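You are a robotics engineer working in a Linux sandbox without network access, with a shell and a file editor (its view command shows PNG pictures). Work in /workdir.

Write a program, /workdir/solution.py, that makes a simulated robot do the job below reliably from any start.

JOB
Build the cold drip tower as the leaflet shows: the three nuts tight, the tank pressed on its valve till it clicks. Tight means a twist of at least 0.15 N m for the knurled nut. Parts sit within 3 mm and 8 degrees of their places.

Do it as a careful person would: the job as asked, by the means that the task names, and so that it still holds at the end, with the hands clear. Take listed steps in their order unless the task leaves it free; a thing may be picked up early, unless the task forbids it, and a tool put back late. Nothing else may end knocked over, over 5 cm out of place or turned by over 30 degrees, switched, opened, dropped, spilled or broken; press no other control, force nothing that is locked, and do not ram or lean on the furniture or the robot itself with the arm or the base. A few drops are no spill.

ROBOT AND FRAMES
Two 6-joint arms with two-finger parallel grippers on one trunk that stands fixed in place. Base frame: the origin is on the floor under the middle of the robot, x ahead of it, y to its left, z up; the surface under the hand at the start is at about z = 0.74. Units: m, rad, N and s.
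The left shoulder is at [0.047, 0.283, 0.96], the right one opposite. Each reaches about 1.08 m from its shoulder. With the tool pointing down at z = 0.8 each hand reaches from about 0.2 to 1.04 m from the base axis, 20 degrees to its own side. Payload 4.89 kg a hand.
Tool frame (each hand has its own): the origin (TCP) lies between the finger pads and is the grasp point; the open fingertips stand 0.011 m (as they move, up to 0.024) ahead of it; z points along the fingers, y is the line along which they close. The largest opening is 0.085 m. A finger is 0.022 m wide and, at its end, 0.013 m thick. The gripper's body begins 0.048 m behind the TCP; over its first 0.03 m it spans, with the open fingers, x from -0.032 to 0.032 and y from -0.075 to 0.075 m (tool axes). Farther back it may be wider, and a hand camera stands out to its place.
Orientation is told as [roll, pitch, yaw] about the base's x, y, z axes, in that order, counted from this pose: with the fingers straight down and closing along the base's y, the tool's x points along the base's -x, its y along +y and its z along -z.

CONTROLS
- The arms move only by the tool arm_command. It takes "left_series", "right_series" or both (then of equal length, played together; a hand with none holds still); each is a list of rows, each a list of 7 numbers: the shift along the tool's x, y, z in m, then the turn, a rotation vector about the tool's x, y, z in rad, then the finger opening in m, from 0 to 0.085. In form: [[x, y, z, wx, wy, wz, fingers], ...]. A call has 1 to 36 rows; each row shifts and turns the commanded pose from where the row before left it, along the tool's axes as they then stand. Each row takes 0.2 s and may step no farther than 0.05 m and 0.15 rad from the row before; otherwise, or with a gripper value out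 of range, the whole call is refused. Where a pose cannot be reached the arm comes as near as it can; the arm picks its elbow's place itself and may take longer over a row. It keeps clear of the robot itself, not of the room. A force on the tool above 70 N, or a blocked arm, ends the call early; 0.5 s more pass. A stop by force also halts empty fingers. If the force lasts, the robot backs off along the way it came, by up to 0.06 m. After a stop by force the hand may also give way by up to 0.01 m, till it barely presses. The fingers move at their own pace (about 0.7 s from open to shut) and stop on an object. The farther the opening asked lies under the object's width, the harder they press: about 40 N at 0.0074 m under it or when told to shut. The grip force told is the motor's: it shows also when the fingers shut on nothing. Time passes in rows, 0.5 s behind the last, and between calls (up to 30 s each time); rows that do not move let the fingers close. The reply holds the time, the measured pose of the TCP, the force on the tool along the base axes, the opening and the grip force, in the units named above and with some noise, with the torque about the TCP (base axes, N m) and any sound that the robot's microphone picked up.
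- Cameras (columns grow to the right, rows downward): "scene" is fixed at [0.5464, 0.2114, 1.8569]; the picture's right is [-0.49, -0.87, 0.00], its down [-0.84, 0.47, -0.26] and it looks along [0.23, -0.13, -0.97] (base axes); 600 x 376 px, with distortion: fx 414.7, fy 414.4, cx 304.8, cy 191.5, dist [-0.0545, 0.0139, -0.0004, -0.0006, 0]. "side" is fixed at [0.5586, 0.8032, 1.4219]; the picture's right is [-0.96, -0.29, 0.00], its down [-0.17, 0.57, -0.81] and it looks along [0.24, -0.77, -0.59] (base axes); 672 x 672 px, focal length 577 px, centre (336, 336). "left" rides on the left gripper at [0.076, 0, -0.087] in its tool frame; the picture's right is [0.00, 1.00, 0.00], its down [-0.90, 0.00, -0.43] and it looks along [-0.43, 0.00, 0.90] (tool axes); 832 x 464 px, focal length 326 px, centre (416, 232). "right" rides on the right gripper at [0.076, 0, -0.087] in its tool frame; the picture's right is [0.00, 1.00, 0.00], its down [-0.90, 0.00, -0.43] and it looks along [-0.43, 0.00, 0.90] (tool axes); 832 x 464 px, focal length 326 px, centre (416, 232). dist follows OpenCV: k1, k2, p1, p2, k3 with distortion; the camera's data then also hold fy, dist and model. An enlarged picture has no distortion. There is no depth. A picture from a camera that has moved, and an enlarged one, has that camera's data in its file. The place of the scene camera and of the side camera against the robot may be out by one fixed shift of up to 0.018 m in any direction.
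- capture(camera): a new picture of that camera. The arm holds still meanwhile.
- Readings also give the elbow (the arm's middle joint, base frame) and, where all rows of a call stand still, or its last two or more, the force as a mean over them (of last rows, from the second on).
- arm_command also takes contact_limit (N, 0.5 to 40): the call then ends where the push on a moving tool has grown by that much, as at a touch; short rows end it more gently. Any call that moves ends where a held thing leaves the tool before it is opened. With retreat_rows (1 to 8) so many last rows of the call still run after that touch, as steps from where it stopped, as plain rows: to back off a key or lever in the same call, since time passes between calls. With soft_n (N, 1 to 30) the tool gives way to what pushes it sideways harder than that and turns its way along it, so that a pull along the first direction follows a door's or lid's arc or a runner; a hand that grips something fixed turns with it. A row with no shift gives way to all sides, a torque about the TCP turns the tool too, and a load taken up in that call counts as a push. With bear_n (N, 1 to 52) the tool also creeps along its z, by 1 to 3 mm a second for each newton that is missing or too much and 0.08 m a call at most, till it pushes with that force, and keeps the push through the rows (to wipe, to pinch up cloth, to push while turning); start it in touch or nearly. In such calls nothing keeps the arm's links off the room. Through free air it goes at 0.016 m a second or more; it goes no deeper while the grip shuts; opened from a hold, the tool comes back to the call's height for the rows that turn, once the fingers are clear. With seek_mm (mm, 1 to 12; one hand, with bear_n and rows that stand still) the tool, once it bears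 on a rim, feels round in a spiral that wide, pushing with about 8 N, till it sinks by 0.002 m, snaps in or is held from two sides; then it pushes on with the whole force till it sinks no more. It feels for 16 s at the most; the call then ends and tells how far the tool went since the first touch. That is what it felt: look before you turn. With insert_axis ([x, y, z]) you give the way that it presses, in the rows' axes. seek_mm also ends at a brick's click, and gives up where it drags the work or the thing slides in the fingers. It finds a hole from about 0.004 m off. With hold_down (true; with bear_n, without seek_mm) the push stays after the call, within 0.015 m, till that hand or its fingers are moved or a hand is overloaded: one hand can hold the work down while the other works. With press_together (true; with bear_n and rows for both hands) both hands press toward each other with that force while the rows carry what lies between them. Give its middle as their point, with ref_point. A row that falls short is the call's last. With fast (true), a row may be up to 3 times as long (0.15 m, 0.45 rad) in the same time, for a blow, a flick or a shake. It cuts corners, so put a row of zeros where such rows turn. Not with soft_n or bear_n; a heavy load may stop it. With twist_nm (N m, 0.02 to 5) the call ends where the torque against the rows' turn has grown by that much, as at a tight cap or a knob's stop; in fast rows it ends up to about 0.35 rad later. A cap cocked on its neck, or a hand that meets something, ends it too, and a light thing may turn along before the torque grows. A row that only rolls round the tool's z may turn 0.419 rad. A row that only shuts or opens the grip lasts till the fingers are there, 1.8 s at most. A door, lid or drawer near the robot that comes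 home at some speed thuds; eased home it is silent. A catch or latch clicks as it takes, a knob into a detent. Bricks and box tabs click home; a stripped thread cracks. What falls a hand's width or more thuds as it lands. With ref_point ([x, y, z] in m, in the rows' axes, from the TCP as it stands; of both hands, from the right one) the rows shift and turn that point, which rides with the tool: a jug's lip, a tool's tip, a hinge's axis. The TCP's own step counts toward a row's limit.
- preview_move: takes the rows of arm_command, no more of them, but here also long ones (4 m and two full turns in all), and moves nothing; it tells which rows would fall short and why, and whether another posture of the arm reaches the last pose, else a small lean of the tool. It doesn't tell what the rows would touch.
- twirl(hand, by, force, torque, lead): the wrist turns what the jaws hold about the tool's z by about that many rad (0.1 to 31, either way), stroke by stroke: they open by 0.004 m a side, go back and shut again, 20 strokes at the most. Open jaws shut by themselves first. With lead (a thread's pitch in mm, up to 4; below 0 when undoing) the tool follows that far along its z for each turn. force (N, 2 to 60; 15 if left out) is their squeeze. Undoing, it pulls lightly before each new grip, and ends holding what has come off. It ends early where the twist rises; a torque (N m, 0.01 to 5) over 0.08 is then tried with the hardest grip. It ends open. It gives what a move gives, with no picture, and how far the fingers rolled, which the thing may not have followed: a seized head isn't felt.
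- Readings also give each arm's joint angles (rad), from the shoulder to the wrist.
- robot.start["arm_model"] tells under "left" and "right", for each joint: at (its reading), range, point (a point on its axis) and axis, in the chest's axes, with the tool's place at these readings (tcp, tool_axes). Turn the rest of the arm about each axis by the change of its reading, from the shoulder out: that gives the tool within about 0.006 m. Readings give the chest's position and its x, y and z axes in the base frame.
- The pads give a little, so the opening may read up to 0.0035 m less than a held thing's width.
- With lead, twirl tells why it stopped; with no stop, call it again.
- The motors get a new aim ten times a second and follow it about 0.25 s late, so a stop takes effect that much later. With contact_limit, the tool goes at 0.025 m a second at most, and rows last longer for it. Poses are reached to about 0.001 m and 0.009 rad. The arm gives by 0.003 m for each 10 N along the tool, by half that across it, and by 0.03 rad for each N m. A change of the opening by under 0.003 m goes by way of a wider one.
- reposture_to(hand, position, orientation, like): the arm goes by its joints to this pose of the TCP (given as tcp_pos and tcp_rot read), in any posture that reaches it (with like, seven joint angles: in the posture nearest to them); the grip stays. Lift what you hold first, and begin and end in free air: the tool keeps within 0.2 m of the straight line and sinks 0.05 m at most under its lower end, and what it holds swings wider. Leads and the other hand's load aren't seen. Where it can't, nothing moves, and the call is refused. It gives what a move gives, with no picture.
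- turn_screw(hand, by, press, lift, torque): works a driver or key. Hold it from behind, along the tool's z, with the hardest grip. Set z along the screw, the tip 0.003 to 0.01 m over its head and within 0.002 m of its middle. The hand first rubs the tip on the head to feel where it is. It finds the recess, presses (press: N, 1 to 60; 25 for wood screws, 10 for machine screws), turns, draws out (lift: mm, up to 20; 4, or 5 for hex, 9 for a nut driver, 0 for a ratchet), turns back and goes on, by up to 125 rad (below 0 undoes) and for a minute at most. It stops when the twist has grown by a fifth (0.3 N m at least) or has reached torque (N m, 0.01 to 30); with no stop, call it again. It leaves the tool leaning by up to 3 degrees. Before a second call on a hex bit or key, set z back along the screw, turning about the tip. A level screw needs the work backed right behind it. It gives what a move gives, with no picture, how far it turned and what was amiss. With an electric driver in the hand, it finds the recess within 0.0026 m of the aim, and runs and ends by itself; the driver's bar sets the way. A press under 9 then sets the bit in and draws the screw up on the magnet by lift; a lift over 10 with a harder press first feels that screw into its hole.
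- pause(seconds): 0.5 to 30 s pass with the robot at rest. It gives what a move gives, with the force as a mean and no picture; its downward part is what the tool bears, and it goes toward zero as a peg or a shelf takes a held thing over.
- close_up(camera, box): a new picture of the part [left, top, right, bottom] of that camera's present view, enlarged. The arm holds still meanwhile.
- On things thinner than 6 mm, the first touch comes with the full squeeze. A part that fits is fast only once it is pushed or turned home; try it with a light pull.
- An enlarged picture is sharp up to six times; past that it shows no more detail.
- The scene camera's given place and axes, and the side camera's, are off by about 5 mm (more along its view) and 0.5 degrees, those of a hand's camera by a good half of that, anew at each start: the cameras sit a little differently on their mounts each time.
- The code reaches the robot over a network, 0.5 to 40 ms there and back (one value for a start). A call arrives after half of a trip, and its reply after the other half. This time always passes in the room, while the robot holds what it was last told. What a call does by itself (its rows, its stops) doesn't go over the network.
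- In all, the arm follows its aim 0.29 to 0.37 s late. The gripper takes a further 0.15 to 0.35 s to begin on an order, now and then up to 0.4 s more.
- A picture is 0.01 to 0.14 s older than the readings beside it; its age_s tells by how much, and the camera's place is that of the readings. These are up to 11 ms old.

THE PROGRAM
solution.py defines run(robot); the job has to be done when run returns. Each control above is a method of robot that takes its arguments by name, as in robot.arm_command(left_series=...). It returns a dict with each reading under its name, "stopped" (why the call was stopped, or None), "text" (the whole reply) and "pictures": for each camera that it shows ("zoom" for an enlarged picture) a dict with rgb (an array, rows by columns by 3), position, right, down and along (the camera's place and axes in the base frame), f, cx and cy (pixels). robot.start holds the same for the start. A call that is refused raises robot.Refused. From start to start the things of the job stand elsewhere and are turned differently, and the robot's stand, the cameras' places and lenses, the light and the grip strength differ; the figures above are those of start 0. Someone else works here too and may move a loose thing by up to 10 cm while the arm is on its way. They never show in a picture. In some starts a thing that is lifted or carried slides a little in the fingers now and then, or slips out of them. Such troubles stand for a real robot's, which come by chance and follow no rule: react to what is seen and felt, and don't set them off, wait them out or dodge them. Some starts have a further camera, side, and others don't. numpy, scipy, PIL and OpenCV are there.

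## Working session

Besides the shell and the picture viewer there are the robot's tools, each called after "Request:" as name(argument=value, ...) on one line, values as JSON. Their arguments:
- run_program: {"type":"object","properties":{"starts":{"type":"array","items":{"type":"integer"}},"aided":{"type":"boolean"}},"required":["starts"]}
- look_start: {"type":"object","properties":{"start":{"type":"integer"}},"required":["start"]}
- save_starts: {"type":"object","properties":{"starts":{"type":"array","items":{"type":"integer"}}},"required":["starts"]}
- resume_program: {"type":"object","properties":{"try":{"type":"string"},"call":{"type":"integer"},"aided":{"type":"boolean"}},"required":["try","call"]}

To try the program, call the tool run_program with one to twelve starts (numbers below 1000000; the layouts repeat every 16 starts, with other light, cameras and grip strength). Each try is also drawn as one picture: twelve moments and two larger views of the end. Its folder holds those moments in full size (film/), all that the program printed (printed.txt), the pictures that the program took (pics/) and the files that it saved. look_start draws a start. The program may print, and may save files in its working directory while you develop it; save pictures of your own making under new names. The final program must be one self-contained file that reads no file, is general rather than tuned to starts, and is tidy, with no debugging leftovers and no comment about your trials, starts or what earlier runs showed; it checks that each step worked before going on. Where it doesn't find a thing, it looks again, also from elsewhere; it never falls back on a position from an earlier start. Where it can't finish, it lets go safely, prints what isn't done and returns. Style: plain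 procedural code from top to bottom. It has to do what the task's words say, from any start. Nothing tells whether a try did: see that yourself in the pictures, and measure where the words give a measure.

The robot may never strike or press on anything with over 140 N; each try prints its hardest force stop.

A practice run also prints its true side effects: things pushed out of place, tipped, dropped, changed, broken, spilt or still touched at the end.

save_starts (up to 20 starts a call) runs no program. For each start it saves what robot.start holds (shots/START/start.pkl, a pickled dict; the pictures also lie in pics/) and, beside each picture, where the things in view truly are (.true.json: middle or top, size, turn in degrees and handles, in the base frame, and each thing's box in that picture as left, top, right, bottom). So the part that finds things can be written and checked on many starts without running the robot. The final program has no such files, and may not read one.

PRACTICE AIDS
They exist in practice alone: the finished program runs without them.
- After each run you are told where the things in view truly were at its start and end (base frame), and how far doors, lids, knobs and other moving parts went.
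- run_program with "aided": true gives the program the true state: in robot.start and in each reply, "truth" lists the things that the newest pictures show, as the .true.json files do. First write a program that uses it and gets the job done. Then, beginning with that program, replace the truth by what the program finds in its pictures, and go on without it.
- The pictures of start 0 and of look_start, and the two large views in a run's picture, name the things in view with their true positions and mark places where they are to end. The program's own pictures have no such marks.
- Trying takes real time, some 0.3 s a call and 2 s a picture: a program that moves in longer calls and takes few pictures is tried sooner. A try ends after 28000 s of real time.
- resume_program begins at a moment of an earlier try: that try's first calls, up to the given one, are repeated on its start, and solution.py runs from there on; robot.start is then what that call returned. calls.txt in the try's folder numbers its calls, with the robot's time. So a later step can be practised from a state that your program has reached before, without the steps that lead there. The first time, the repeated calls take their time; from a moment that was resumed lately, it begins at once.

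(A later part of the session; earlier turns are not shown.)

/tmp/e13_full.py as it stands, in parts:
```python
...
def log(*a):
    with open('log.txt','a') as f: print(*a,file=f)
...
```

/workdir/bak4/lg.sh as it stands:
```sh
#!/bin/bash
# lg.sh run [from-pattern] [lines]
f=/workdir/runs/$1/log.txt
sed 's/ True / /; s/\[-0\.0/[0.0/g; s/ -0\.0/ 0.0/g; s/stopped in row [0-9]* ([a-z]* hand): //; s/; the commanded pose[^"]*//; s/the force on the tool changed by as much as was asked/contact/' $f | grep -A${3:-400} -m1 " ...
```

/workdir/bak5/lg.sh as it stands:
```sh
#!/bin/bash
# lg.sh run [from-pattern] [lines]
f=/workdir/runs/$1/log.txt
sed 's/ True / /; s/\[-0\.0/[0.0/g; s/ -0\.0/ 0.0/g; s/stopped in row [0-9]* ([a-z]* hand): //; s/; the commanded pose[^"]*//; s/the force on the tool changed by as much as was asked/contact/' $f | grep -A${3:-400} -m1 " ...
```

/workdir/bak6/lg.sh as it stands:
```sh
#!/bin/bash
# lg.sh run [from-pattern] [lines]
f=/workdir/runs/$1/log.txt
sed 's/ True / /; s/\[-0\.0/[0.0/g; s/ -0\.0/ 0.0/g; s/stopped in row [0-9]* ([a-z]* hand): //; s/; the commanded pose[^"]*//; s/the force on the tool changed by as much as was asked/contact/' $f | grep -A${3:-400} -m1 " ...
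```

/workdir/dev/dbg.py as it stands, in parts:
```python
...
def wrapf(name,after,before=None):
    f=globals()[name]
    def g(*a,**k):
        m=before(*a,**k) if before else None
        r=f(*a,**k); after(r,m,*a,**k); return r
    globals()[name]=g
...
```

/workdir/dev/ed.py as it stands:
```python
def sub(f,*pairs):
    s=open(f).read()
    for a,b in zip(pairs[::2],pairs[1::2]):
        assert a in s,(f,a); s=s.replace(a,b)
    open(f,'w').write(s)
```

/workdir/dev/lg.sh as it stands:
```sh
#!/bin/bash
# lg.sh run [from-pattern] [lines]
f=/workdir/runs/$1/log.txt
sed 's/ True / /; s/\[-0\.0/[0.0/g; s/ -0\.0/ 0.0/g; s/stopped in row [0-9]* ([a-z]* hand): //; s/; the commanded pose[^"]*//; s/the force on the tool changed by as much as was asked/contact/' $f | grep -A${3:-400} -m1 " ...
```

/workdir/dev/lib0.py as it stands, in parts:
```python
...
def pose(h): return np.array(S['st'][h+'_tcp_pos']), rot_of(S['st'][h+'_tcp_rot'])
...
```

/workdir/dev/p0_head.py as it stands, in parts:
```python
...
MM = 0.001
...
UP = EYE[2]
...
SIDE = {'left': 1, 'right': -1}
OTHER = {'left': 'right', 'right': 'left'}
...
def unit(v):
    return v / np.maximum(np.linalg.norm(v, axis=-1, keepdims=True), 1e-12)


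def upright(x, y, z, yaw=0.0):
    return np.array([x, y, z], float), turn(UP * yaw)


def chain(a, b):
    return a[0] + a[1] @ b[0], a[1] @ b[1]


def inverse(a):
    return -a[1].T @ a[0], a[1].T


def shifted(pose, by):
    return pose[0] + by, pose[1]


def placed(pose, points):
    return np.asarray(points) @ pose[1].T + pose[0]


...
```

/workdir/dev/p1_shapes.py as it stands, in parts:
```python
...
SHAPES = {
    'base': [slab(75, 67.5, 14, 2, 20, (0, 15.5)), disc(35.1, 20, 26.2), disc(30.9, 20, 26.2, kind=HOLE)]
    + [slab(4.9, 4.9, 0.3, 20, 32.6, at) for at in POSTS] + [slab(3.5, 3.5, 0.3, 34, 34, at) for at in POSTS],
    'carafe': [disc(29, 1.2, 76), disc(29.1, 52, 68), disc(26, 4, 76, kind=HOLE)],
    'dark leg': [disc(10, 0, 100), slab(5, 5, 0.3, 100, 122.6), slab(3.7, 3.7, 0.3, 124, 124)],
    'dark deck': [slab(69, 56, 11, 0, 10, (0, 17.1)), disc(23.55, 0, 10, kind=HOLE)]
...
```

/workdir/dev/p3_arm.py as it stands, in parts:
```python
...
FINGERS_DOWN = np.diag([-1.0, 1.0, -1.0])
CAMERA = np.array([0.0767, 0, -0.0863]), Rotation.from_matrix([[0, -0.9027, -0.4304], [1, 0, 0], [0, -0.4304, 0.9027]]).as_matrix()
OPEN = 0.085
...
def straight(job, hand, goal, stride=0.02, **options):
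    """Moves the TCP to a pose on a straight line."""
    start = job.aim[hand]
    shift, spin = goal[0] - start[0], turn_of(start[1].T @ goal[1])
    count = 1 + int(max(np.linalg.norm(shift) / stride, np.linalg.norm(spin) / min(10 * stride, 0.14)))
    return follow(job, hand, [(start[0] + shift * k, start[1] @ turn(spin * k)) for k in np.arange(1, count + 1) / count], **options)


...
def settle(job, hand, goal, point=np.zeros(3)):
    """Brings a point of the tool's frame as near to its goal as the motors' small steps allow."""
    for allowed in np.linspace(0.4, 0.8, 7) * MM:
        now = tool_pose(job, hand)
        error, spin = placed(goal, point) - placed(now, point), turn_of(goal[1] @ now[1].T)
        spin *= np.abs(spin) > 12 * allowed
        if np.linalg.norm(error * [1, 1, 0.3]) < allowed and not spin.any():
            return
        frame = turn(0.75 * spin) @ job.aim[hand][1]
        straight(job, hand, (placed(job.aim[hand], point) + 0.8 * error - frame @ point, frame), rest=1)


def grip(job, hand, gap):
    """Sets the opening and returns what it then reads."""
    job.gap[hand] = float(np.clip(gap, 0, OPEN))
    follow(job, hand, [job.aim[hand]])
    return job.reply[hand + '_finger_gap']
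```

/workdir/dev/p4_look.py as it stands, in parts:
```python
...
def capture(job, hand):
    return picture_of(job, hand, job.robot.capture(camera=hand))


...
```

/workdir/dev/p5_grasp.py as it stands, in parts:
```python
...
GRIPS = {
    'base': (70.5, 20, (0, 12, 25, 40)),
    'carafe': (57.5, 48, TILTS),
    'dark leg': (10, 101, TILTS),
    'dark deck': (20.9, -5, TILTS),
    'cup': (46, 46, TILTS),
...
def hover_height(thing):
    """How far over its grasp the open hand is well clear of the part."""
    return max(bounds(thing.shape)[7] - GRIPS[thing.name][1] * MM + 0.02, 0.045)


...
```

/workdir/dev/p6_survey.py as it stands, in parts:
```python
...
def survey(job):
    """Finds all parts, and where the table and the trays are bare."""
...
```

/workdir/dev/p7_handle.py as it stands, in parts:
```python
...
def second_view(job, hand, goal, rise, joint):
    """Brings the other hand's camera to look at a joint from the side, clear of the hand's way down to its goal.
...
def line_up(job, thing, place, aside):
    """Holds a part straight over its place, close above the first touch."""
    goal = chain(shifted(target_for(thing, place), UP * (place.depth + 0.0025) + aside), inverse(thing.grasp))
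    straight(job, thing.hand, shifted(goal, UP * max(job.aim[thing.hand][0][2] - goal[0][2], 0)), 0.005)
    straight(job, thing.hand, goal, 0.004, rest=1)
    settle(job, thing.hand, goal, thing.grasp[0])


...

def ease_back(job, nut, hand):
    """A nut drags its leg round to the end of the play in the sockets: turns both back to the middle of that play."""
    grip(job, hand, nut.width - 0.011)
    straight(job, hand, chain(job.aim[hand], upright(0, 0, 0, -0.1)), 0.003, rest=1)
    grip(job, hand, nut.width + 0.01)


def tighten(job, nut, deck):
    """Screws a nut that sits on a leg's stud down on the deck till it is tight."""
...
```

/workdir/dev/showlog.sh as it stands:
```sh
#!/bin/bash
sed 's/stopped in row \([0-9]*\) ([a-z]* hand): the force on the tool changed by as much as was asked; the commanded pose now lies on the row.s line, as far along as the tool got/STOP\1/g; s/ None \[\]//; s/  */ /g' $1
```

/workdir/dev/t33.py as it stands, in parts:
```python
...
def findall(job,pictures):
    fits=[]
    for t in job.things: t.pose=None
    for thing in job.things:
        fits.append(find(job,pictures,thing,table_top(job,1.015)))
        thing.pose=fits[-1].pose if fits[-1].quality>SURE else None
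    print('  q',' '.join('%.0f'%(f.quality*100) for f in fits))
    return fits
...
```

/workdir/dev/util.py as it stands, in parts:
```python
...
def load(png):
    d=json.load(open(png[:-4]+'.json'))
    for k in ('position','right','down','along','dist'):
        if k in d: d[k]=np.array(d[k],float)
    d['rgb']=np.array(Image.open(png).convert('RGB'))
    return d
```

View /workdir/pics/m1.png

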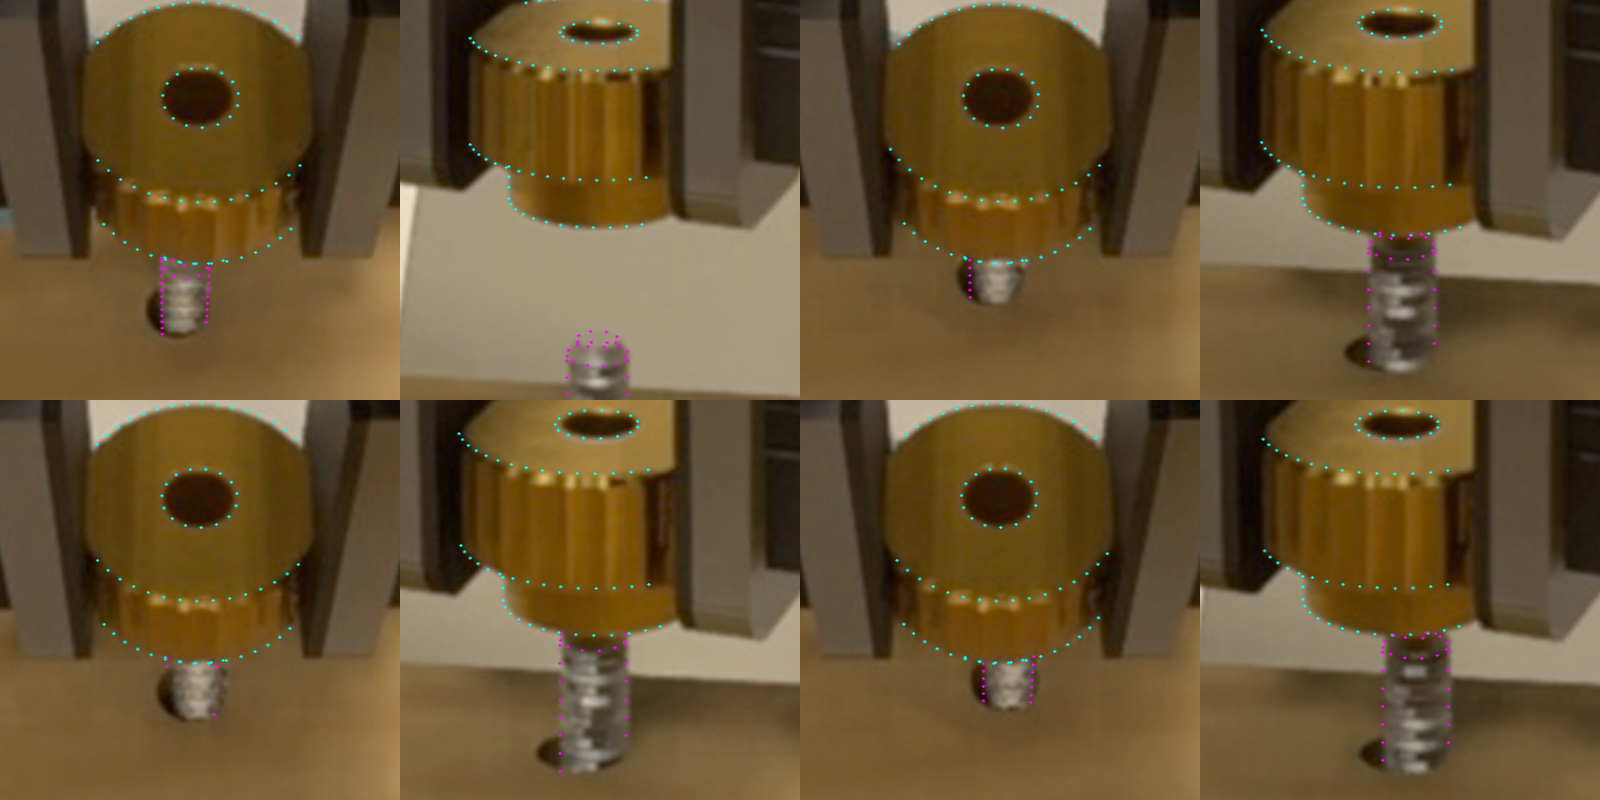

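```bash
cd /workdir/runs; for d in 02[6-9]_* 03[0-5]_*; do if [ -f $d/log.txt ]; then awk -v d=$d '/== MOVE/{m=$0} /left the tool/{ if (!(last && $1-last<3)) {split(m,a,"["); print d, a[1], "|", $0}; last=$1} /look_again/{print "      ->",$0}' $d/log.txt | cut -c1-170; fi; done | grep -v "travel failed" | sed 's/stopped in row//; s/the held thing left the tool.*//' | head -120
```

```text
      ->  539   look_again plate p9 p7 p94 p70 [688.2 221.8 744.7] y-0.0 l0.4
027_start163  790 == MOVE nut  |  812     ! right ['heard: thud', ' 11 (right hand): 
      ->  855   look_again nut n95 n86 [1070.8 104.2 751.0] y81.3 l90.5
028_start163  103 == MOVE base  |  124     ! left [' 10 (left hand): 
      ->  645   look_again sieve s1 s3 s67 s32 s59 s40 s62 s35 s68 s35 s94 s78 [737.3 -505.0 740.4] y-0.0 l0.7
028_start166   85 == MOVE carafe  |  104     ! right [' 9 (right hand): 
028_start167   28 == MOVE base  |   76     ! left [' 8 (left hand): 
      ->  120   look_again base b92 b73 [741.0 59.2 739.1] y-92.7 l0.1
      ->  798   look_again nut n0 n0 n77 n74 [883.4 247.2 738.8] y-0.0 l1.4
028_start168 1536 == MOVE lid  | 1556     ! right [' 10 (right hand): 
028_start170  121 == MOVE base  |  137     ! left [' 5 (left hand): 
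028_start170  121 == MOVE base  |  154     ! left [' 5 (left hand): 
028_start170  121 == MOVE base  |  171     ! left [' 4 (left hand): 
028_start170  121 == MOVE base  |  185     ! left [' 4 (left hand): 
      ->  102   look_again nut b77 d82 p85 d88 d82 d79 p90 p82 p83 c83 c72 t85 l82 v71 n69 n66 n66 p82 s90 n86 n74 [1026.4 64.7 739.4] y0.0 l2.2
      ->  147   look_again nut n84 n67 [873.2 129.6 739.3] y0.0 l1.3
      ->  315   look_again base b25 b28 b91 b81 [838.8 -4.2 740.1] y-88.8 l0.2
028_start172  266 == MOVE base  |  338     ! right [' 10 (right hand): 
028_start172  266 == MOVE base  |  354     ! right [' 10 (right hand): 
028_start172  266 == MOVE base  |  374     ! left [' 10 (left hand): 
028_start175   26 == MOVE nut  |   72     ! right [' 10 (right hand): 
029_start179   85 == MOVE base  |  137     ! left [' 4 (left hand): 
      ->  181   look_again base b96 b74 b90 b90 [771.5 66.9 739.7] y-91.0 l0.1
029_start181 1354 == MOVE valve  | 1373     ! left ['heard: thud', ' 9 (left hand): 
      -> 1413   look_again valve v81 v69 v89 v84 [649.7 -21.7 743.6] y95.2 l61.4
      -> 1266   look_again nut n29 n54 n73 n42 n60 n17 n82 n75 n75 n74 [1026.8 65.0 738.6] y0.0 l1.0
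029_start189  127 == MOVE carafe  |  152     ! right [' 8 (right hand): 
      ->  220   look_again carafe c44 c31 c29 c86 c78 c79 [901.6 -524.9 768.8] y70.9 l91.4
029_start189  127 == MOVE carafe  |  234     ! right [' 3 (right hand): 
029_start189  127 == MOVE carafe  |  237     ! right [' 3 (right hand): 
      ->  747   look_again carafe c14 c19 c49 c59 c74 c48 c87 c87 [901.4 -524.5 769.3] y-107.2 l89.5
029_start189  680 == MOVE carafe  |  751     ! right [' 3 (right hand): 
      ->  827   look_again carafe c17 c15 c49 c39 c41 c86 c86 [901.9 -524.9 769.5] y-14.6 l90.0
029_start189  680 == MOVE carafe  |  835     ! right [' 3 (right hand): 
      ->  915   look_again carafe c21 c17 c52 c38 c25 c49 c86 c86 [901.8 -524.7 769.9] y15.4 l90.2
029_start189  680 == MOVE carafe  |  923     ! right [' 3 (right hand): 
      ->  998   look_again carafe c15 c18 c53 c38 c33 c45 c86 c86 [901.1 -524.4 769.5] y-94.7 l89.7
      -> 1060   look_again carafe c17 c17 c54 c78 c78 [902.0 -524.7 769.3] y70.0 l91.4
029_start189  923 == MOVE carafe  | 1067     ! right [' 3 (right hand): 
      -> 1146   look_again carafe c16 c16 c51 c35 c36 c86 c86 [901.4 -524.6 769.5] y-106.9 l89.7
029_start189  923 == MOVE carafe  | 1154     ! right [' 3 (right hand): 
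      -> 1236   look_again carafe c21 c22 c47 c39 c24 c50 c88 c73 c73 [901.3 -524.4 769.5] y70.4 l91.5
029_start189 1154 == MOVE carafe  | 1241     ! right [' 3 (right hand): 
      -> 1317   look_again carafe c12 c12 c50 c41 c41 c86 c86 [901.5 -524.6 769.4] y-103.0 l89.7
029_start189 1154 == MOVE carafe  | 1323     ! right [' 3 (right hand): 
      -> 1400   look_again carafe c17 c19 c49 c39 c40 c86 c86 [901.3 -524.6 769.3] y-110.4 l89.6
029_start189 1400 == MOVE carafe  | 1405     ! right [' 9 (right hand): 
      ->  148   look_again base b17 b19 b90 b69 b86 b86 [862.7 54.3 739.8] y-92.7 l0.1
      ->  572   look_again pale leg p7 p15 p87 p30 p0 p28 p87 p85 p96 p97 [973.6 -94.7 749.7] y-2.0 l90.0
      ->   84   look_again carafe b92 d93 p98 d91 d92 d92 p95 p95 p96 c86 c78 t86 l96 v95 n85 n85 n83 p94 s97 c80 c71 c61 c80 [859.2 -405.6 739.5] y0.0 l0.3
030_start196  893 == MOVE dark deck  |  909     ! left ['heard: thud', ' 16 (left hand): 
      ->  952   look_again dark deck d90 d53 d50 d60 [817.4 49.2 756.9] y-134.0 l5.5
030_start197   27 == MOVE base  |   79     ! left [' 4 (left hand): 
      ->  119   look_again base b96 b86 b90 b90 [770.3 69.6 739.7] y-89.9 l0.1
      ->  148   look_again nut b88 d89 p96 d89 d91 d89 p95 p95 p94 c82 c94 t84 l93 v92 n89 n79 n86 p88 s94 n79 n39 n79 n0 n78 n54 n54 n52 n70 n27 n29 n27 n42 n68 n70 n84 
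      ->   86   look_again carafe b92 d92 p98 d91 d89 d88 p94 p92 p91 c83 c77 t88 l90 v86 n85 n85 n90 p92 s93 c80 c69 c73 c76 [953.6 -363.0 738.9] y0.0 l0.2
      ->  434   look_again sieve s0 s3 s90 s73 s77 s75 [869.2 -27.7 740.9] y0.0 l0.6
      ->   84   look_again nut b89 d87 p86 d92 d88 d87 p95 p89 p91 c85 c83 t91 l94 v81 n84 n81 n75 p88 s89 n84 n65 n79 n74 [1027.3 65.0 738.9] y-0.0 l1.5
      ->  569   look_again pale leg p3 p2 p0 p94 p87 p95 p85 [1010.1 -99.8 750.2] y131.5 l90.2
031_start197  |  146     ! left [' 9 (left hand): 
      ->   95   look_again nut b89 d88 p89 d89 d87 d86 p90 p88 p92 c85 c83 t92 l91 v81 n80 n83 n76 p88 s87 n84 n61 n79 n82 [1027.2 65.1 739.2] y-0.0 l1.1
031_start204  |  114     ! right [' 8 (right hand): 
031_start204  |  180     ! right [' 9 (right hand): 
031_start204  |  219     ! right [' 8 (right hand): 
      ->   97   look_again tank b91 d93 p94 d90 d88 d85 p90 p85 p89 c82 c85 t79 l89 v84 n86 n84 n83 p89 s89 t85 t71 t87 t86 [695.0 -309.5 743.3] y-0.0 l0.3
      ->  360   look_again cup c2 c9 c85 c68 c74 c69 [702.1 -212.4 744.7] y0.0 l0.9
      ->  399   look_again sieve s1 s0 s99 s71 s83 s82 [772.7 -282.2 745.8] y0.0 l0.5
      ->  138   look_again carafe c11 c14 c91 c62 c78 c87 [809.7 -335.5 744.1] y0.0 l0.1
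      ->   93   look_again nut b88 d90 p92 d91 d85 d84 p89 p88 p86 c82 c94 t84 l82 v82 n80 n90 n92 p85 s88 n85 n80 n85 n82 [966.8 238.9 739.0] y0.0 l1.8
      ->   91   look_again carafe b89 d92 p95 d90 d89 d89 p94 p96 p94 c83 c80 t87 l88 v82 n82 n88 n82 p94 s98 c82 c60 c76 c68 [770.8 -490.8 739.9] y-0.0 l0.4
      -> 1552   look_again valve v0 v2 v82 v82 v86 v81 [824.2 -441.2 782.4] y-180.0 l179.7
      ->   85   look_again nut b94 d96 p97 d93 d92 d92 p96 p94 p95 c89 c87 t93 l93 v87 n86 n85 n63 p95 s89 n90 n87 n87 n86 [1027.8 65.3 738.9] y0.0 l1.8
032_start221  662 == MOVE nut  |  687     ! left [' 11 (left hand): 
      ->  726   look_again nut n66 n67 n75 n67 [873.4 266.1 755.1] y-154.7 l90.3
032_start221  801 == MOVE nut  |  833     ! left ['heard: thud', ' 2 (left hand): 
      ->  905   look_again nut n16 n8 n55 n27 n37 n16 n88 n68 n73 n66 [1004.6 -118.5 750.8] y-93.7 l90.8
032_start222   27 == MOVE nut  |   73     ! left [' 10 (left hand): 
      ->  536   look_again plate p5 p4 p94 p67 p80 p77 [685.8 64.5 739.7] y0.0 l0.0
032_start222  780 == MOVE nut  |  805     ! left ['heard: thud, thud', ' 9 (left hand): 
034_start224   29 == MOVE nut  |   79     ! right [' 9 (right hand): 
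      -> 1021   look_again nut n16 n17 n89 n77 n85 n88 [680.6 169.6 739.7] y-0.0 l1.2
034_start226   89 == MOVE carafe  |  106     ! right [' 10 (right hand): 
      ->  954   look_again nut n0 n0 n88 n75 n84 n81 [658.3 55.0 740.0] y0.0 l1.1
      ->  439   look_again sieve s2 s3 s96 s74 s79 s79 [875.3 -548.7 740.2] y-0.0 l0.1
      ->   93   look_again cup b83 d87 p88 d93 d92 d90 p96 p92 p92 c79 c89 t90 l90 v84 n75 n81 n69 p89 s84 c85 c65 c82 c75 [1046.4 -247.5 739.5] y0.0 l0.7
      ->  138   look_again nut n78 n72 n81 n74 [932.6 -21.8 739.3] y0.0 l1.5
      ->  180   look_again nut n80 n61 n83 n77 [988.6 26.9 739.1] y-0.0 l1.8
      ->  235   look_again base b12 b16 b91 b88 b88 b92 [797.0 -38.6 739.5] y83.9 l0.1
034_start229  180 == MOVE base  |  253     ! right [' 10 (right hand): 
034_start229  472 == MOVE dark deck  |  490     ! left [' 10 (left hand): 
      ->   99   look_again base b78 d84 p72 d89 d88 d76 p90 p85 p92 c79 c84 t81 l82 v80 n76 n71 n54 p72 s85 b82 b68 b87 b89 [807.0 -31.4 739.9] y-78.0 l0.1
      ->  146   look_again pale deck p90 p65 p96 p96 [693.1 342.8 761.1] y-90.3 l0.1
      ->  188   look_again dark leg d88 d74 d85 d65 [927.2 -351.2 743.2] y49.4 l1.6
      ->  233   look_again cup c87 c66 c85 c49 [682.2 -81.6 738.3] y-0.0 l0.8
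      ->  280   look_again valve v82 v56 v82 v48 [732.9 -220.9 742.8] y0.0 l0.8
      ->  350   look_again nut n79 n63 n82 n46 n73 n68 n80 n73 [907.4 207.2 744.6] y0.0 l1.0
      ->  394   look_again nut n62 n65 n71 n78 [984.4 362.1 739.6] y0.0 l1.1
      ->  440   look_again nut n80 n69 n55 n84 [703.9 -7.7 741.3] y-0.0 l2.5
      ->  484   look_again plate p87 p64 p76 p73 [660.9 120.3 740.4] y-0.0 l0.1
      ->  571   look_again carafe c13 c14 c88 c57 c83 c73 [791.6 -343.6 743.6] y-0.0 l0.5
      ->  170   look_again carafe c2 c5 c92 c59 c85 c80 [886.5 -415.0 739.6] y-0.0 l0.1
      ->  267   look_again carafe c47 c50 c69 c62 c90 c53 c60 c62 [765.5 -7.2 767.7] y92.4 l89.2
      -> 1580   look_again nut n76 n53 n67 n43 n83 n56 n43 n64 n76 n41 n62 n21 n73 n35 n63 n14 n70 n22 n26 n17 n68 n56 n61 n54 n74 n42 n65 n31 n84 n57 n57 n56 [1070.4 293
035_start234  126 == MOVE base  |  157     ! right [' 3 (right hand): 
      ->  267   look_again carafe c38 c92 c62 c76 c62 [773.6 -161.5 773.8] y137.5 l90.0
035_start235  820 == MOVE nut  |  825     ! left [' 19 (left hand): 
      ->  864   look_again nut n89 n85 n83 n86 [791.7 328.9 744.1] y0.0 l1.5
      -> 1343   look_again nut n34 n75 n44 n15 n68 n86 n88 n89 n90 [758.3 98.5 771.7] y-146.3 l90.8
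035_start235 1436 == MOVE nut  | 1446     ! left ['heard: thud', ' 23 (left hand): 
      ->  976   look_again nut n95 n69 n70 n65 [726.1 84.8 756.1] y180.0 l179.0
      -> 1318   look_again nut n77 n65 n61 n86 [904.5 29.8 750.6] y-36.1 l89.8
035_start237 1318 == MOVE nut  | 1350     ! left [' 8 (left hand): 
      -> 1393   look_again nut n0 n91 n67 n67 n65 [942.6 -87.8 756.0] y-180.0 l178.5
      -> 1492   look_again nut n21 n53 n51 n80 n94 n92 [725.4 477.3 758.3] y-179.3 l87.2
035_start237 1445 == MOVE nut  | 1515     ! left ['heard: thud', ' 17 (left hand): 
      -> 1556   look_again nut n88 n60 n55 n65 [641.6 290.7 754.1] y59.6 l84.2
      -> 1606   look_again nut n50 n50 n88 n60 n61 n55 [640.8 303.0 749.6] y-23.4 l65.3
      -> 1944   look_again nut n53 n31 n90 n56 n55 n48 n79 n42 n26 n54 n82 n0 n64 n30 n22 n34 n67 n34 n46 n21 n73 n40 n59 n18 n17 n57 n47 n36 n58 n76 n18 n37 n0 n72 n0 n6
      -> 2020   look_again nut n28 n31 n77 n39 n66 n6 n89 n56 n62 n58 [639.7 298.5 750.1] y12.1 l58.4
035_start237 2057 == MOVE nut  | 2074     ! left ['heard: thud, thud', ' 11 (left hand): 
```

```bash
cd /workdir/runs; python3 - <<'E'
import glob,re,os
n=0
for d in sorted(glob.glob('02[6-9]_*')+glob.glob('03[0-5]_*')):
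    f=d+'/log.txt'
    if not os.path.exists(f): continue
    n+=1
    L=open(f).read().split('\n'); part=None; pick=None; last=-99
    for i,l in enumerate(L):
        if '== MOVE' in l: part=l[13:].split(' [')[0]; frm=re.findall(r'\[([^\]]*)\]',l)
        if ' pick True' in l: pick=int(l[:4]); pl=l
        if 'left the tool' in l and int(l[:4])-last>3:
            last=int(l[:4]); nxt=[x for x in L[i:] if 'look_again' in x or '== MOVE' in x or 'END' in x][:1]
            print(d[4:],d[:3],part,'dt',last-(pick or 0),'from',frm[0],'to',frm[1] if len(frm)>1 else '', 'thud' in l,'|',re.sub(r'( [a-z]\d+)+ \[',' [',nxt[0])[5:75] if nxt else '')
print(n)
E
```

```text
start163 027 nut dt 3 from 1019.7 11.8 740.3 to 828.3 69.3 972.0 True |   look_again nut [1070.8 104.2 751.0] y81.3 l90.5
start163 028 base dt 35 from 847.1 20.8 741.1 to 772.0 68.0 740.0 False | == MOVE carafe [775.1 -284.5 745.6] y0.1 l0.8 to [771.9 66.9 760.7] y-
start166 028 carafe dt 3 from 761.2 -300.3 745.5 to 784.0 92.0 760.2 False | END cpu 124
start167 028 base dt 2 from 776.3 104.0 740.1 to 736.0 56.0 740.0 False |   look_again base [741.0 59.2 739.1] y-92.7 l0.1
start168 028 lid dt 47 from 812.7 -331.7 740.3 to 735.1 175.3 1049.3 False | END cpu 122
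start170 028 base dt 33 from 977.5 -17.0 740.5 to 676.0 -28.0 740.0 False | == MOVE carafe [772.0 -490.8 740.6] y-0.1 l1.0 to [677.1 -28.0 759.5] 
start170 028 base dt 50 from 977.5 -17.0 740.5 to 676.0 -28.0 740.0 False | == MOVE carafe [772.0 -490.8 740.6] y-0.1 l1.0 to [677.1 -28.0 759.5] 
start170 028 base dt 67 from 977.5 -17.0 740.5 to 676.0 -28.0 740.0 False | == MOVE carafe [772.0 -490.8 740.6] y-0.1 l1.0 to [677.1 -28.0 759.5] 
start170 028 base dt 81 from 977.5 -17.0 740.5 to 676.0 -28.0 740.0 False | == MOVE carafe [772.0 -490.8 740.6] y-0.1 l1.0 to [677.1 -28.0 759.5] 
start172 028 base dt 94 from 793.9 15.6 740.5 to 748.0 -52.0 740.0 False | == MOVE carafe [1114.2 -378.7 740.2] y-0.2 l0.3 to [748.0 -52.2 759.2]
start172 028 base dt 110 from 793.9 15.6 740.5 to 748.0 -52.0 740.0 False | == MOVE carafe [1114.2 -378.7 740.2] y-0.2 l0.3 to [748.0 -52.2 759.2]
start172 028 base dt 130 from 793.9 15.6 740.5 to 748.0 -52.0 740.0 False | == MOVE carafe [1114.2 -378.7 740.2] y-0.2 l0.3 to [748.0 -52.2 759.2]
start175 028 nut dt 4 from 719.7 22.8 739.0 to 724.0 -196.0 745.0 False | END cpu 121
start179 029 base dt 10 from 847.0 19.7 741.0 to 772.0 68.0 740.0 False |   look_again base [771.5 66.9 739.7] y-91.0 l0.1
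start181 029 valve dt 3 from 642.9 -19.2 739.8 to 770.8 69.8 944.7 True |   look_again valve [649.7 -21.7 743.6] y95.2 l61.4
start189 029 carafe dt 5 from 929.3 -502.8 740.9 to 688.1 -16.2 760.1 False |   look_again carafe [901.6 -524.9 768.8] y70.9 l91.4
start189 029 carafe dt 87 from 929.3 -502.8 740.9 to 688.1 -16.2 760.1 False | == MOVE carafe [901.6 -524.9 768.8] y70.9 l91.4 to [772.0 -220.0 745.0
start189 029 carafe dt 604 from 901.6 -524.9 768.8 to 892.0 -496.0 774.1 False |   look_again carafe [901.9 -524.9 769.5] y-14.6 l90.0
start189 029 carafe dt 688 from 901.6 -524.9 768.8 to 892.0 -496.0 774.1 False |   look_again carafe [901.8 -524.7 769.9] y15.4 l90.2
start189 029 carafe dt 776 from 901.6 -524.9 768.8 to 892.0 -496.0 774.1 False | == MOVE carafe [901.8 -524.7 769.9] y15.4 l90.2 to [796.0 -196.0 779.1
start189 029 carafe dt 920 from 901.8 -524.7 769.9 to 796.0 -196.0 779.1 False |   look_again carafe [901.4 -524.6 769.5] y-106.9 l89.7
start189 029 carafe dt 1007 from 901.8 -524.7 769.9 to 796.0 -196.0 779.1 False | == MOVE carafe [901.4 -524.6 769.5] y-106.9 l89.7 to [892.0 -436.0 774
start189 029 carafe dt 1094 from 901.4 -524.6 769.5 to 892.0 -436.0 774.1 False |   look_again carafe [901.5 -524.6 769.4] y-103.0 l89.7
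start189 029 carafe dt 1176 from 901.4 -524.6 769.5 to 892.0 -436.0 774.1 False |   look_again carafe [901.3 -524.6 769.3] y-110.4 l89.6
start189 029 carafe dt 1258 from 901.3 -524.6 769.3 to 784.0 -304.0 779.1 False | == MOVE carafe [902.6 -524.5 769.3] y82.3 l91.9 to [760.0 -244.0 779.1
start196 030 dark deck dt 4 from 760.1 -172.6 745.7 to 793.5 128.0 851.6 True |   look_again dark deck [817.4 49.2 756.9] y-134.0 l5.5
start197 030 base dt 11 from 820.8 38.0 740.4 to 772.0 68.0 740.0 False |   look_again base [770.3 69.6 739.7] y-89.9 l0.1
start197 031 None dt 26 from 865.7 -184.2 745.6 to 828.1 80.1 870.1 False | END cpu 29
start204 031 None dt 114 from 865.7 -184.2 745.6 to 828.1 80.1 870.1 False | END cpu 39
start204 031 None dt 25 from 865.7 -184.2 745.6 to 828.1 80.1 870.1 False | END cpu 39
start204 031 None dt 27 from 865.7 -184.2 745.6 to 828.1 80.1 870.1 False | END cpu 39
start221 032 nut dt 3 from 804.6 140.2 738.8 to 744.6 -16.8 971.7 False |   look_again nut [873.4 266.1 755.1] y-154.7 l90.3
start221 032 nut dt 16 from 724.0 236.0 762.0 to 744.6 -16.8 971.7 True |   look_again nut [1004.6 -118.5 750.8] y-93.7 l90.8
start222 032 nut dt 73 from 746.5 154.4 739.1 to 724.0 488.0 745.0 False | == MOVE base [800.3 28.6 741.0] y-98.7 l0.2 to [772.0 80.0 740.0] y-90
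start222 032 nut dt 3 from 634.7 37.8 739.9 to 828.0 80.0 971.6 True | END cpu 159
start224 034 nut dt 3 from 701.6 61.2 739.5 to 748.0 -196.0 745.0 False | END cpu 149
start226 034 carafe dt 29 from 784.9 -353.6 745.5 to 772.0 67.8 759.8 False | == MOVE dark leg [927.6 -185.0 745.2] y90.0 l0.0 to [827.9 68.3 759.7]
start229 034 base dt 253 from 820.3 40.2 740.3 to 772.0 80.0 740.0 False | == MOVE carafe [801.5 -271.1 745.0] y0.1 l0.9 to [771.6 79.9 759.5] y-
start229 034 dark deck dt 46 from 854.8 325.6 761.3 to 770.6 79.5 859.8 False | == MOVE cup [1046.4 -247.5 739.5] y0.0 l0.7 to [771.3 79.2 845.9] y-90
start234 035 base dt 15 from 978.1 -17.3 740.5 to 724.0 -28.0 740.0 False | == MOVE carafe [771.7 -490.7 740.4] y-0.2 l0.5 to [724.4 -28.4 759.8] 
start235 035 nut dt 120 from 793.4 56.8 980.9 to 808.0 344.0 745.0 False |   look_again nut [791.7 328.9 744.1] y0.0 l1.5
start235 035 nut dt 10 from 765.2 102.0 806.4 to 676.0 -208.0 762.0 True | END cpu 324
start237 035 nut dt 2 from 904.5 29.8 750.6 to 724.0 212.0 762.0 False |   look_again nut [942.6 -87.8 756.0] y-180.0 l178.5
start237 035 nut dt 4 from 724.0 488.0 762.0 to 668.1 -68.3 972.6 True |   look_again nut [641.6 290.7 754.1] y59.6 l84.2
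start237 035 nut dt 4 from 722.7 236.7 740.7 to 668.1 -68.3 972.6 True | END cpu 463
start239 035 nut dt 2 from 720.1 19.6 739.2 to 724.0 -196.0 745.0 False |   look_again nut [720.1 -68.5 756.4] y180.0 l179.2
start239 035 carafe dt 4 from 1001.0 -505.9 742.6 to 772.7 79.2 759.3 False |   look_again carafe [992.8 -424.5 768.9] y-84.3 l90.2
73
```

```bash
cd /workdir/dev; ./lg.sh 035_start234 "SITE" 45 220; ./lg.sh 028_start170 "MOVE base" 12 200;  ./lg.sh 032_start218 "MOVE base" 12 200; ./lg.sh 029_start186 "MOVE base" 12 200
```

```text
  27 SITE [724.0 -28.0 740.0] y-90.0 l0.0 ['plate', 'pale deck'] cpu 54
  27   STATE 17 plate
  27 == MOVE plate [660.8 -19.2 741.5] y-0.0 l0.6 to [760.0 488.0 745.0] y-0.0 l0.0
  62   hover p89 p93 d [-0.3 0.9 0.0] l0.1 TRUE[0.5 -0.7 -1.5] y-39 l0
  74   pick left tilt 0 w14  gap 0.0135 40.4
  80   meas1 H85 moved [0.9 0.1 -1.9] seat moved [0.0 0.0 0.0] off [2.2 -0.8 11.1] y0.0 l0.7 TRUE[-0.2 -0.2 -0.1] y6 l0
  85   lower [0.2 -0.3 1.8] from [0.2 0.2 2.4] F [-0.3, -0.7, 3.8] stop
  89   meas2 p90 moved [-0.2 -0.9 3.5] seat moved [0.0 0.0 0.0] off [-0.2 -0.9 3.5] y0.0 l0.5 TRUE[0.2 -0.1 0.5] y6 l0
  89   => plate [759.8 487.1 748.5] y44.8 l0.5 seat [-0.2 -0.9 3.5]
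  89   STATE 37 pale deck
  89 == MOVE pale deck [671.1 109.1 746.1] y-92.0 l4.4 to [652.0 -472.0 740.0] y-92.0 l0.0
  95   hover p38 p98 d [-2.6 0.4 0.0] l4.5 TRUE[2.4 -0.8 -6.1] y-92 l5
 106   pick right tilt 45 w62  gap 0.0603 36.8
 113   meas3 H98 moved [0.4 -0.6 -0.8] seat moved [0.0 0.0 0.0] off [0.2 1.3 15.5] y-0.7 l0.1 TRUE[1.7 0.6 -0.5] y-93 l0
 122   lower [-0.3 0.4 0.0] from [-0.3 0.3 3.1] F [-0.1, -0.8, 0.5] stop
 126   meas4 p98 moved [-0.2 -0.4 -0.5] seat moved [0.0 0.0 0.0] off [-0.2 -0.4 -0.5] y0.1 l0.1 TRUE[1.1 0.0 0.5] y-92 l0
 126   => pale deck [651.8 -472.4 739.5] y-91.8 l0.1 seat [-0.2 -0.4 -0.5]
 126   STATE 60 base
 126 == MOVE base [978.1 -17.3 740.5] y13.3 l0.4 to [724.0 -28.0 740.0] y-90.0 l0.0
 131   hover b85 b85 d [-1.1 -2.4 0.0] l0.1 TRUE[1.5 2.6 -0.5] y13 l0
 142   pick right tilt 40 w70  gap 0.0674 44.5
 150   meas5 H86 moved [-0.9 1.1 -2.6] seat moved [0.0 0.0 0.0] off [-2.8 1.0 12.2] y0.4 l7.7 TRUE[2.3 -2.0 -15.2] y-90 l8
 152   meas6 H88 moved [-2.6 2.8 -0.6] seat moved [0.0 0.0 0.0] off [-4.4 3.2 13.2] y-0.0 l8.7 TRUE[1.9 -2.2 -16.2] y-90 l9
 154   meas7 H78 moved [-6.1 0.2 -9.7] seat moved [0.0 0.0 0.0] off [-8.5 0.8 3.9] y0.6 l17.7 TRUE[5.0 0.2 -6.9] y-90 l9
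 157     ! right ['the held thing left the tool
 165     ! right ['the force on the tool passed its limit at 90 N (the readings are from after the stop)
 168   meas8 False b46 moved [0.0 0.0 0.0] seat moved [0.0 0.0 0.0] off [0.0 0.0 0.0] y0.0 l0.0 TRUE[-0.5 6.9 0.0] y-86 l0
 176   hover b55 b87 d [0.0 7.6 0.0] l0.2 TRUE[-0.4 -0.7 0.0] y-86 l0
 184   pick left tilt 0 w70  gap 0.0676 44.1
 185   meas9 H87 moved [-1.3 1.4 -0.5] seat moved [0.0 0.0 0.0] off [-0.4 3.3 13.9] y0.5 l4.5 TRUE[0.9 -1.3 -8.9] y-90 l4
 191   lower [0.1 0.1 0.0] from [0.3 -0.1 1.8] F [-0.6, 1.1, -8.9] stop
 194   meas10 b87 moved [0.4 -0.4 -0.2] seat moved [0.0 0.0 0.0] off [0.4 -0.4 -0.2] y0.1 l0.1 TRUE[0.1 0.4 0.2] y-90 l0
 194   => base [724.4 -28.4 739.8] y-89.9 l0.1 seat [0.4 -0.4 -0.2]
 194   STATE 102 carafe
 194 == MOVE carafe [771.7 -490.7 740.4] y-0.2 l0.5 to [724.4 -28.4 759.8] y-89.9 l0.0
 200   hover c87 c87 d [-0.7 0.7 0.0] l0.2 TRUE[0.0 0.0 -0.4] y-16 l0
 214   pick right tilt 0 w58  gap 0.058 44.3
 218   DROP carafe [743.0 -149.0 860.5] y22.3 l5.8
 220     ! right ['heard: thud']
 221     ! travel failed right [724.0 -28.6 848.1] None
 267   look_again carafe c38 c92 c62 c76 c62 [773.6 -161.5 773.8] y137.5 l90.0
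 267   => False carafe [773.6 -161.5 773.8] y137.5 l90.0 seat [49.1 -133.1 14.0]
 273 END cpu 72
 121 == MOVE base [977.5 -17.0 740.5] y13.3 l0.4 to [676.0 -28.0 740.0] y-90.0 l0.0
 127   hover b89 b89 d [-1.4 0.3 0.0] l0.1 TRUE[2.4 -0.4 -0.5] y13 l0
 137     ! left ['the held thing left the tool
 140   pick False left tilt 40 w70  gap 0.0805 0.1
 142   hover b89 b88 d [1.5 -0.6 0.0] l0.1 TRUE[1.9 -0.8 -0.5] y13 l0
 154     ! left ['the held thing left the tool
 156   pick False left tilt 40 w70  gap 0.0803 0.1
 158   hover b89 b89 d [2.5 -1.6 0.0] l0.1 TRUE[1.4 -0.2 -0.5] y13 l0
 171     ! left ['the held thing left the tool
 174   pick False left tilt 40 w70  gap 0.0801 0.1
 175   hover b89 b90 d [1.0 -0.2 0.0] l0.1 TRUE[2.6 -0.9 -0.5] y14 l0
 185     ! left ['the held thing left the tool
 188   pick False left tilt 40 w70  gap 0.0805 0.1
 170 == MOVE base [978.3 -17.2 740.0] y13.2 l0.3 to [724.0 -28.0 740.0] y-90.0 l0.0
 177   hover b84 b84 d [-0.9 -0.2 0.0] l0.1 TRUE[1.0 0.3 0.0] y13 l0
 190   pick right tilt 40 w70  gap 0.0676 39.3
 199   meas5 H78 moved [-3.6 2.1 -0.1] seat moved [0.0 0.0 0.0] off [-3.4 2.0 13.3] y0.1 l8.1 TRUE[2.9 -2.0 -16.3] y-90 l8
 201   meas6 H77 moved [-1.9 2.4 0.0] seat moved [0.0 0.0 0.0] off [-1.8 2.2 12.3] y-0.3 l7.7 TRUE[2.3 -2.2 -15.3] y-90 l8
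 202   meas7 H85 moved [-1.5 2.0 -0.1] seat moved [0.0 0.0 0.0] off [-0.9 1.5 13.0] y-0.0 l7.2 TRUE[1.4 -1.5 -16.0] y-90 l8
 210   lower [-0.5 0.4 1.0] from [-0.2 -0.2 3.2] F [-0.5, 0.9, -7.6] stop
 214   meas8 b78 moved [-0.7 0.5 -0.6] seat moved [0.0 0.0 0.0] off [-0.7 0.5 -0.6] y-0.7 l0.1 TRUE[1.3 -0.2 0.6] y-91 l0
 214   => base [723.3 -27.5 739.4] y-90.7 l0.1 seat [-0.7 0.5 -0.6]
 214   STATE 105 carafe
 214 == MOVE carafe [770.8 -490.8 739.9] y-0.0 l0.4 to [723.2 -27.5 759.4] y-90.7 l0.0
 219   hover c78 c77 d [0.0 0.4 0.0] l0.3 TRUE[0.1 0.4 0.1] y-16 l0
 230   pick right tilt 0 w58  gap 0.0581 39.3
 122 == MOVE base [977.9 -17.8 740.4] y13.2 l0.5 to [676.0 -28.0 740.0] y-90.0 l0.0
 128   hover b86 b86 d [-1.6 0.2 0.0] l0.2 TRUE[2.2 0.4 -0.4] y13 l0
 138   pick False right tilt 25 w70  gap 0.0808 0.2
 140   hover b87 b87 d [0.5 -0.5 0.0] l0.1 TRUE[1.7 0.9 -0.4] y13 l0
 154   pick right tilt 25 w70  gap 0.0676 33.7
 164   meas5 H89 moved [0.5 0.5 -0.4] seat moved [0.0 0.0 0.0] off [-0.2 2.7 13.7] y0.0 l0.3 TRUE[-0.3 -1.7 -0.7] y-90 l0
 170   lower [-0.5 0.2 0.0] from [0.4 -0.1 2.5] F [1.3, 0.5, -9.1] stop
 174   meas6 b90 moved [-0.1 0.3 -0.1] seat moved [0.0 0.0 0.0] off [-0.1 0.3 -0.1] y-0.2 l0.3 TRUE[-0.4 -1.3 0.1] y-90 l0
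 174   => base [675.9 -27.7 739.9] y-90.2 l0.3 seat [-0.1 0.3 -0.1]
 174   STATE 86 carafe
 174 == MOVE carafe [771.6 -491.3 740.6] y0.1 l0.6 to [675.9 -27.6 759.9] y-90.2 l0.0
 179   hover c86 c83 d [-0.5 1.5 0.0] l0.2 TRUE[-0.1 -0.2 -0.6] y-16 l0
 190   pick right tilt 0 w58  gap 0.0578 33.6
```

```bash
cd /workdir/dev; cat ed.py; python3 - <<'E'
from ed import sub
sub('p7_handle.py','''def ease_back(job, nut, hand):
    """A nut drags its leg round to the end of the play in the sockets: turns both back to the middle of that play."""
    grip(job, hand, nut.width - 0.011)
    straight(job, hand, chain(job.aim[hand], upright(0, 0, 0, -0.1)), 0.003, rest=1)
    grip(job, hand, nut.width + 0.01)


''','',
'''            ease_back(job, nut, hand)
''','',
'''    straight(job, thing.hand, shifted(goal, UP * max(job.aim[thing.hand][0][2] - goal[0][2], 0)), 0.005)
    straight(job, thing.hand, goal, 0.004, rest=1)
    settle(job, thing.hand, goal, thing.grasp[0])
''','''    over = shifted(goal, UP * max(job.aim[thing.hand][0][2] - goal[0][2], 0))
    if not (straight(job, thing.hand, over, 0.005, contact_limit=15) or straight(job, thing.hand, goal, 0.004, rest=1, contact_limit=15)):
        settle(job, thing.hand, goal, thing.grasp[0])
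''')
sub('p3_arm.py','''        straight(job, hand, (placed(job.aim[hand], point) + 0.8 * error - frame @ point, frame), rest=1)
''','''        if straight(job, hand, (placed(job.aim[hand], point) + 0.8 * error - frame @ point, frame), rest=1, contact_limit=15):
            return
''')
E
cat > x1.py <<'E'


def yaws(job):
    tr=job.robot.capture(camera='scene').get('truth',[])
    return ' '.join(sorted({'%s:%.0f'%(t['name'][0]+t['name'].split()[-1][0],t['yaw']) for t in tr if any(k in t['name'] for k in ('leg','nut'))}))
wrapf('tighten',lambda r,m,job,*a:log('  => tight'),lambda *a:log('== TIGHTEN'))
wrapf('press_home',lambda r,m,job,t,p:log('  clicked',job.clicked))
E
cat > t37.py <<'E'
from tools import *
import re,collections
rows=collections.defaultdict(list)
GO=[None]
def travel(job,hand,goal,rest=2):
    job.aim[hand]=goal; return True
for d in sorted(sum([glob.glob('/workdir/runs/%s_*'%n) for n in sys.argv[1:]],[])):
    run=os.path.basename(d); L=open(d+'/log.txt').read().split('== MOVE ')[1:]
    V=pickle.load(open(d+'/survey.pkl','rb'))
    for blk in L:
        name=blk.split(' [')[0]; ms=re.findall(r'meas(\d+)',blk); n=len(re.findall('  lower',blk))
        if len(ms)<2 or not n or name in('base',): continue
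        r=pickle.load(open(f'{d}/rec{int(ms[0]):03d}.pkl','rb'))
        if len(r['pics'])<2: continue
        things=[SimpleNamespace(name=n_,shape=SHAPES[n_],pose=p,hand=h) for n_,p,h in r['things']]; th=things[r['index']]
        if not th.hand: continue
        hand=th.hand; tool=r['pics'][0]['tool']; th.grasp=chain(inverse(tool),th.pose)
        depth={'carafe':6.2,'dark leg':14,'dark deck':24,'cup':24.3,'sieve':61.7,'plate':6,'pale leg':14,'pale deck':22,'nut':5,'valve':20.4,'tank':9.6,'lid':5.8}[name]*MM
        w=GRIPS[name][0]*MM if 'deck' not in name else 0.055
        job=SimpleNamespace(things=things,leaflet=1.03,right_edge=-0.55,gap={hand:w-0.011,OTHER[hand]:OPEN},reply={hand+'_finger_gap':w,OTHER[hand]+'_finger_gap':OPEN},
            aim={hand:tool,OTHER[hand]:(np.array([0.52,0.36*SIDE[OTHER[hand]],1.05]),FINGERS_DOWN)})
        hs=second_view(job,hand,shifted(tool,-UP*(depth+0.014)),max(depth+0.03,hover_height(th)),th.pose[0]-0.009*UP)
        if len(hs)<2: rows[name].append((-1,0)); continue
        a,b=[unit((chain(job.aim[h],CAMERA)[0]-th.pose[0])*[1,1,0]) for h in hs]
        e=np.degrees(np.arcsin(unit(chain(job.aim[hs[1]],CAMERA)[0]-th.pose[0])[2]))
        rows[name].append((np.degrees(np.arcsin(min(1,np.linalg.norm(np.cross(a,b))))),e))
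for k,v in rows.items():
    az=np.array([x[0] for x in v]); print('%-10s n=%d az pct'%(k,len(v)),np.percentile(az,[0,10,25,50,75,100]).round(),'el',np.percentile([x[1] for x in v],[10,50,90]).round())
E
time python3 t37.py 034
```

```text
def sub(f,*pairs):
    s=open(f).read()
    for a,b in zip(pairs[::2],pairs[1::2]):
        assert a in s,(f,a); s=s.replace(a,b)
    open(f,'w').write(s)Traceback (most recent call last):
  File "/workdir/dev/t37.py", line 22, in <module>
    hs=second_view(job,hand,shifted(tool,-UP*(depth+0.014)),max(depth+0.03,hover_height(th)),th.pose[0]-0.009*UP)
  File "<string>", line 172, in second_view
  File "<string>", line 76, in watch
  File "<string>", line 240, in travel
  File "<string>", line 214, in follow
AttributeError: 'types.SimpleNamespace' object has no attribute 'robot'

real	0m1.557s
user	0m0.833s
sys	0m0.730s
```

```bash
cd /workdir/dev; sed -i 's/^for d in sorted(sum/import tools; tools.travel=travel\nfor d in sorted(sum/' t37.py; time python3 t37.py 034 032
```

```text
carafe     n=17 az pct [57. 72. 80. 83. 84. 87.] el [20. 20. 20.]
dark leg   n=51 az pct [42. 54. 65. 67. 78. 78.] el [10. 20. 21.]
dark deck  n=17 az pct [25. 54. 73. 74. 85. 86.] el [10. 10. 10.]
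cup        n=17 az pct [49. 56. 56. 60. 72. 73.] el [10. 20. 21.]
sieve      n=17 az pct [20. 20. 24. 35. 36. 64.] el [11. 20. 20.]
plate      n=20 az pct [10. 20. 21. 29. 86. 89.] el [10. 10. 21.]
pale leg   n=48 az pct [67. 69. 70. 81. 86. 88.] el [10. 10. 10.]
pale deck  n=16 az pct [83. 83. 83. 84. 84. 85.] el [10. 10. 21.]
nut        n=45 az pct [19. 22. 24. 33. 45. 84.] el [10. 11. 20.]
valve      n=15 az pct [16. 30. 32. 32. 33. 36.] el [10. 20. 21.]
tank       n=15 az pct [73. 75. 81. 84. 84. 85.] el [10. 10. 10.]
lid        n=15 az pct [21. 23. 30. 38. 66. 85.] el [10. 11. 11.]
real	0m17.290s
user	0m13.920s
sys	0m1.100s
```

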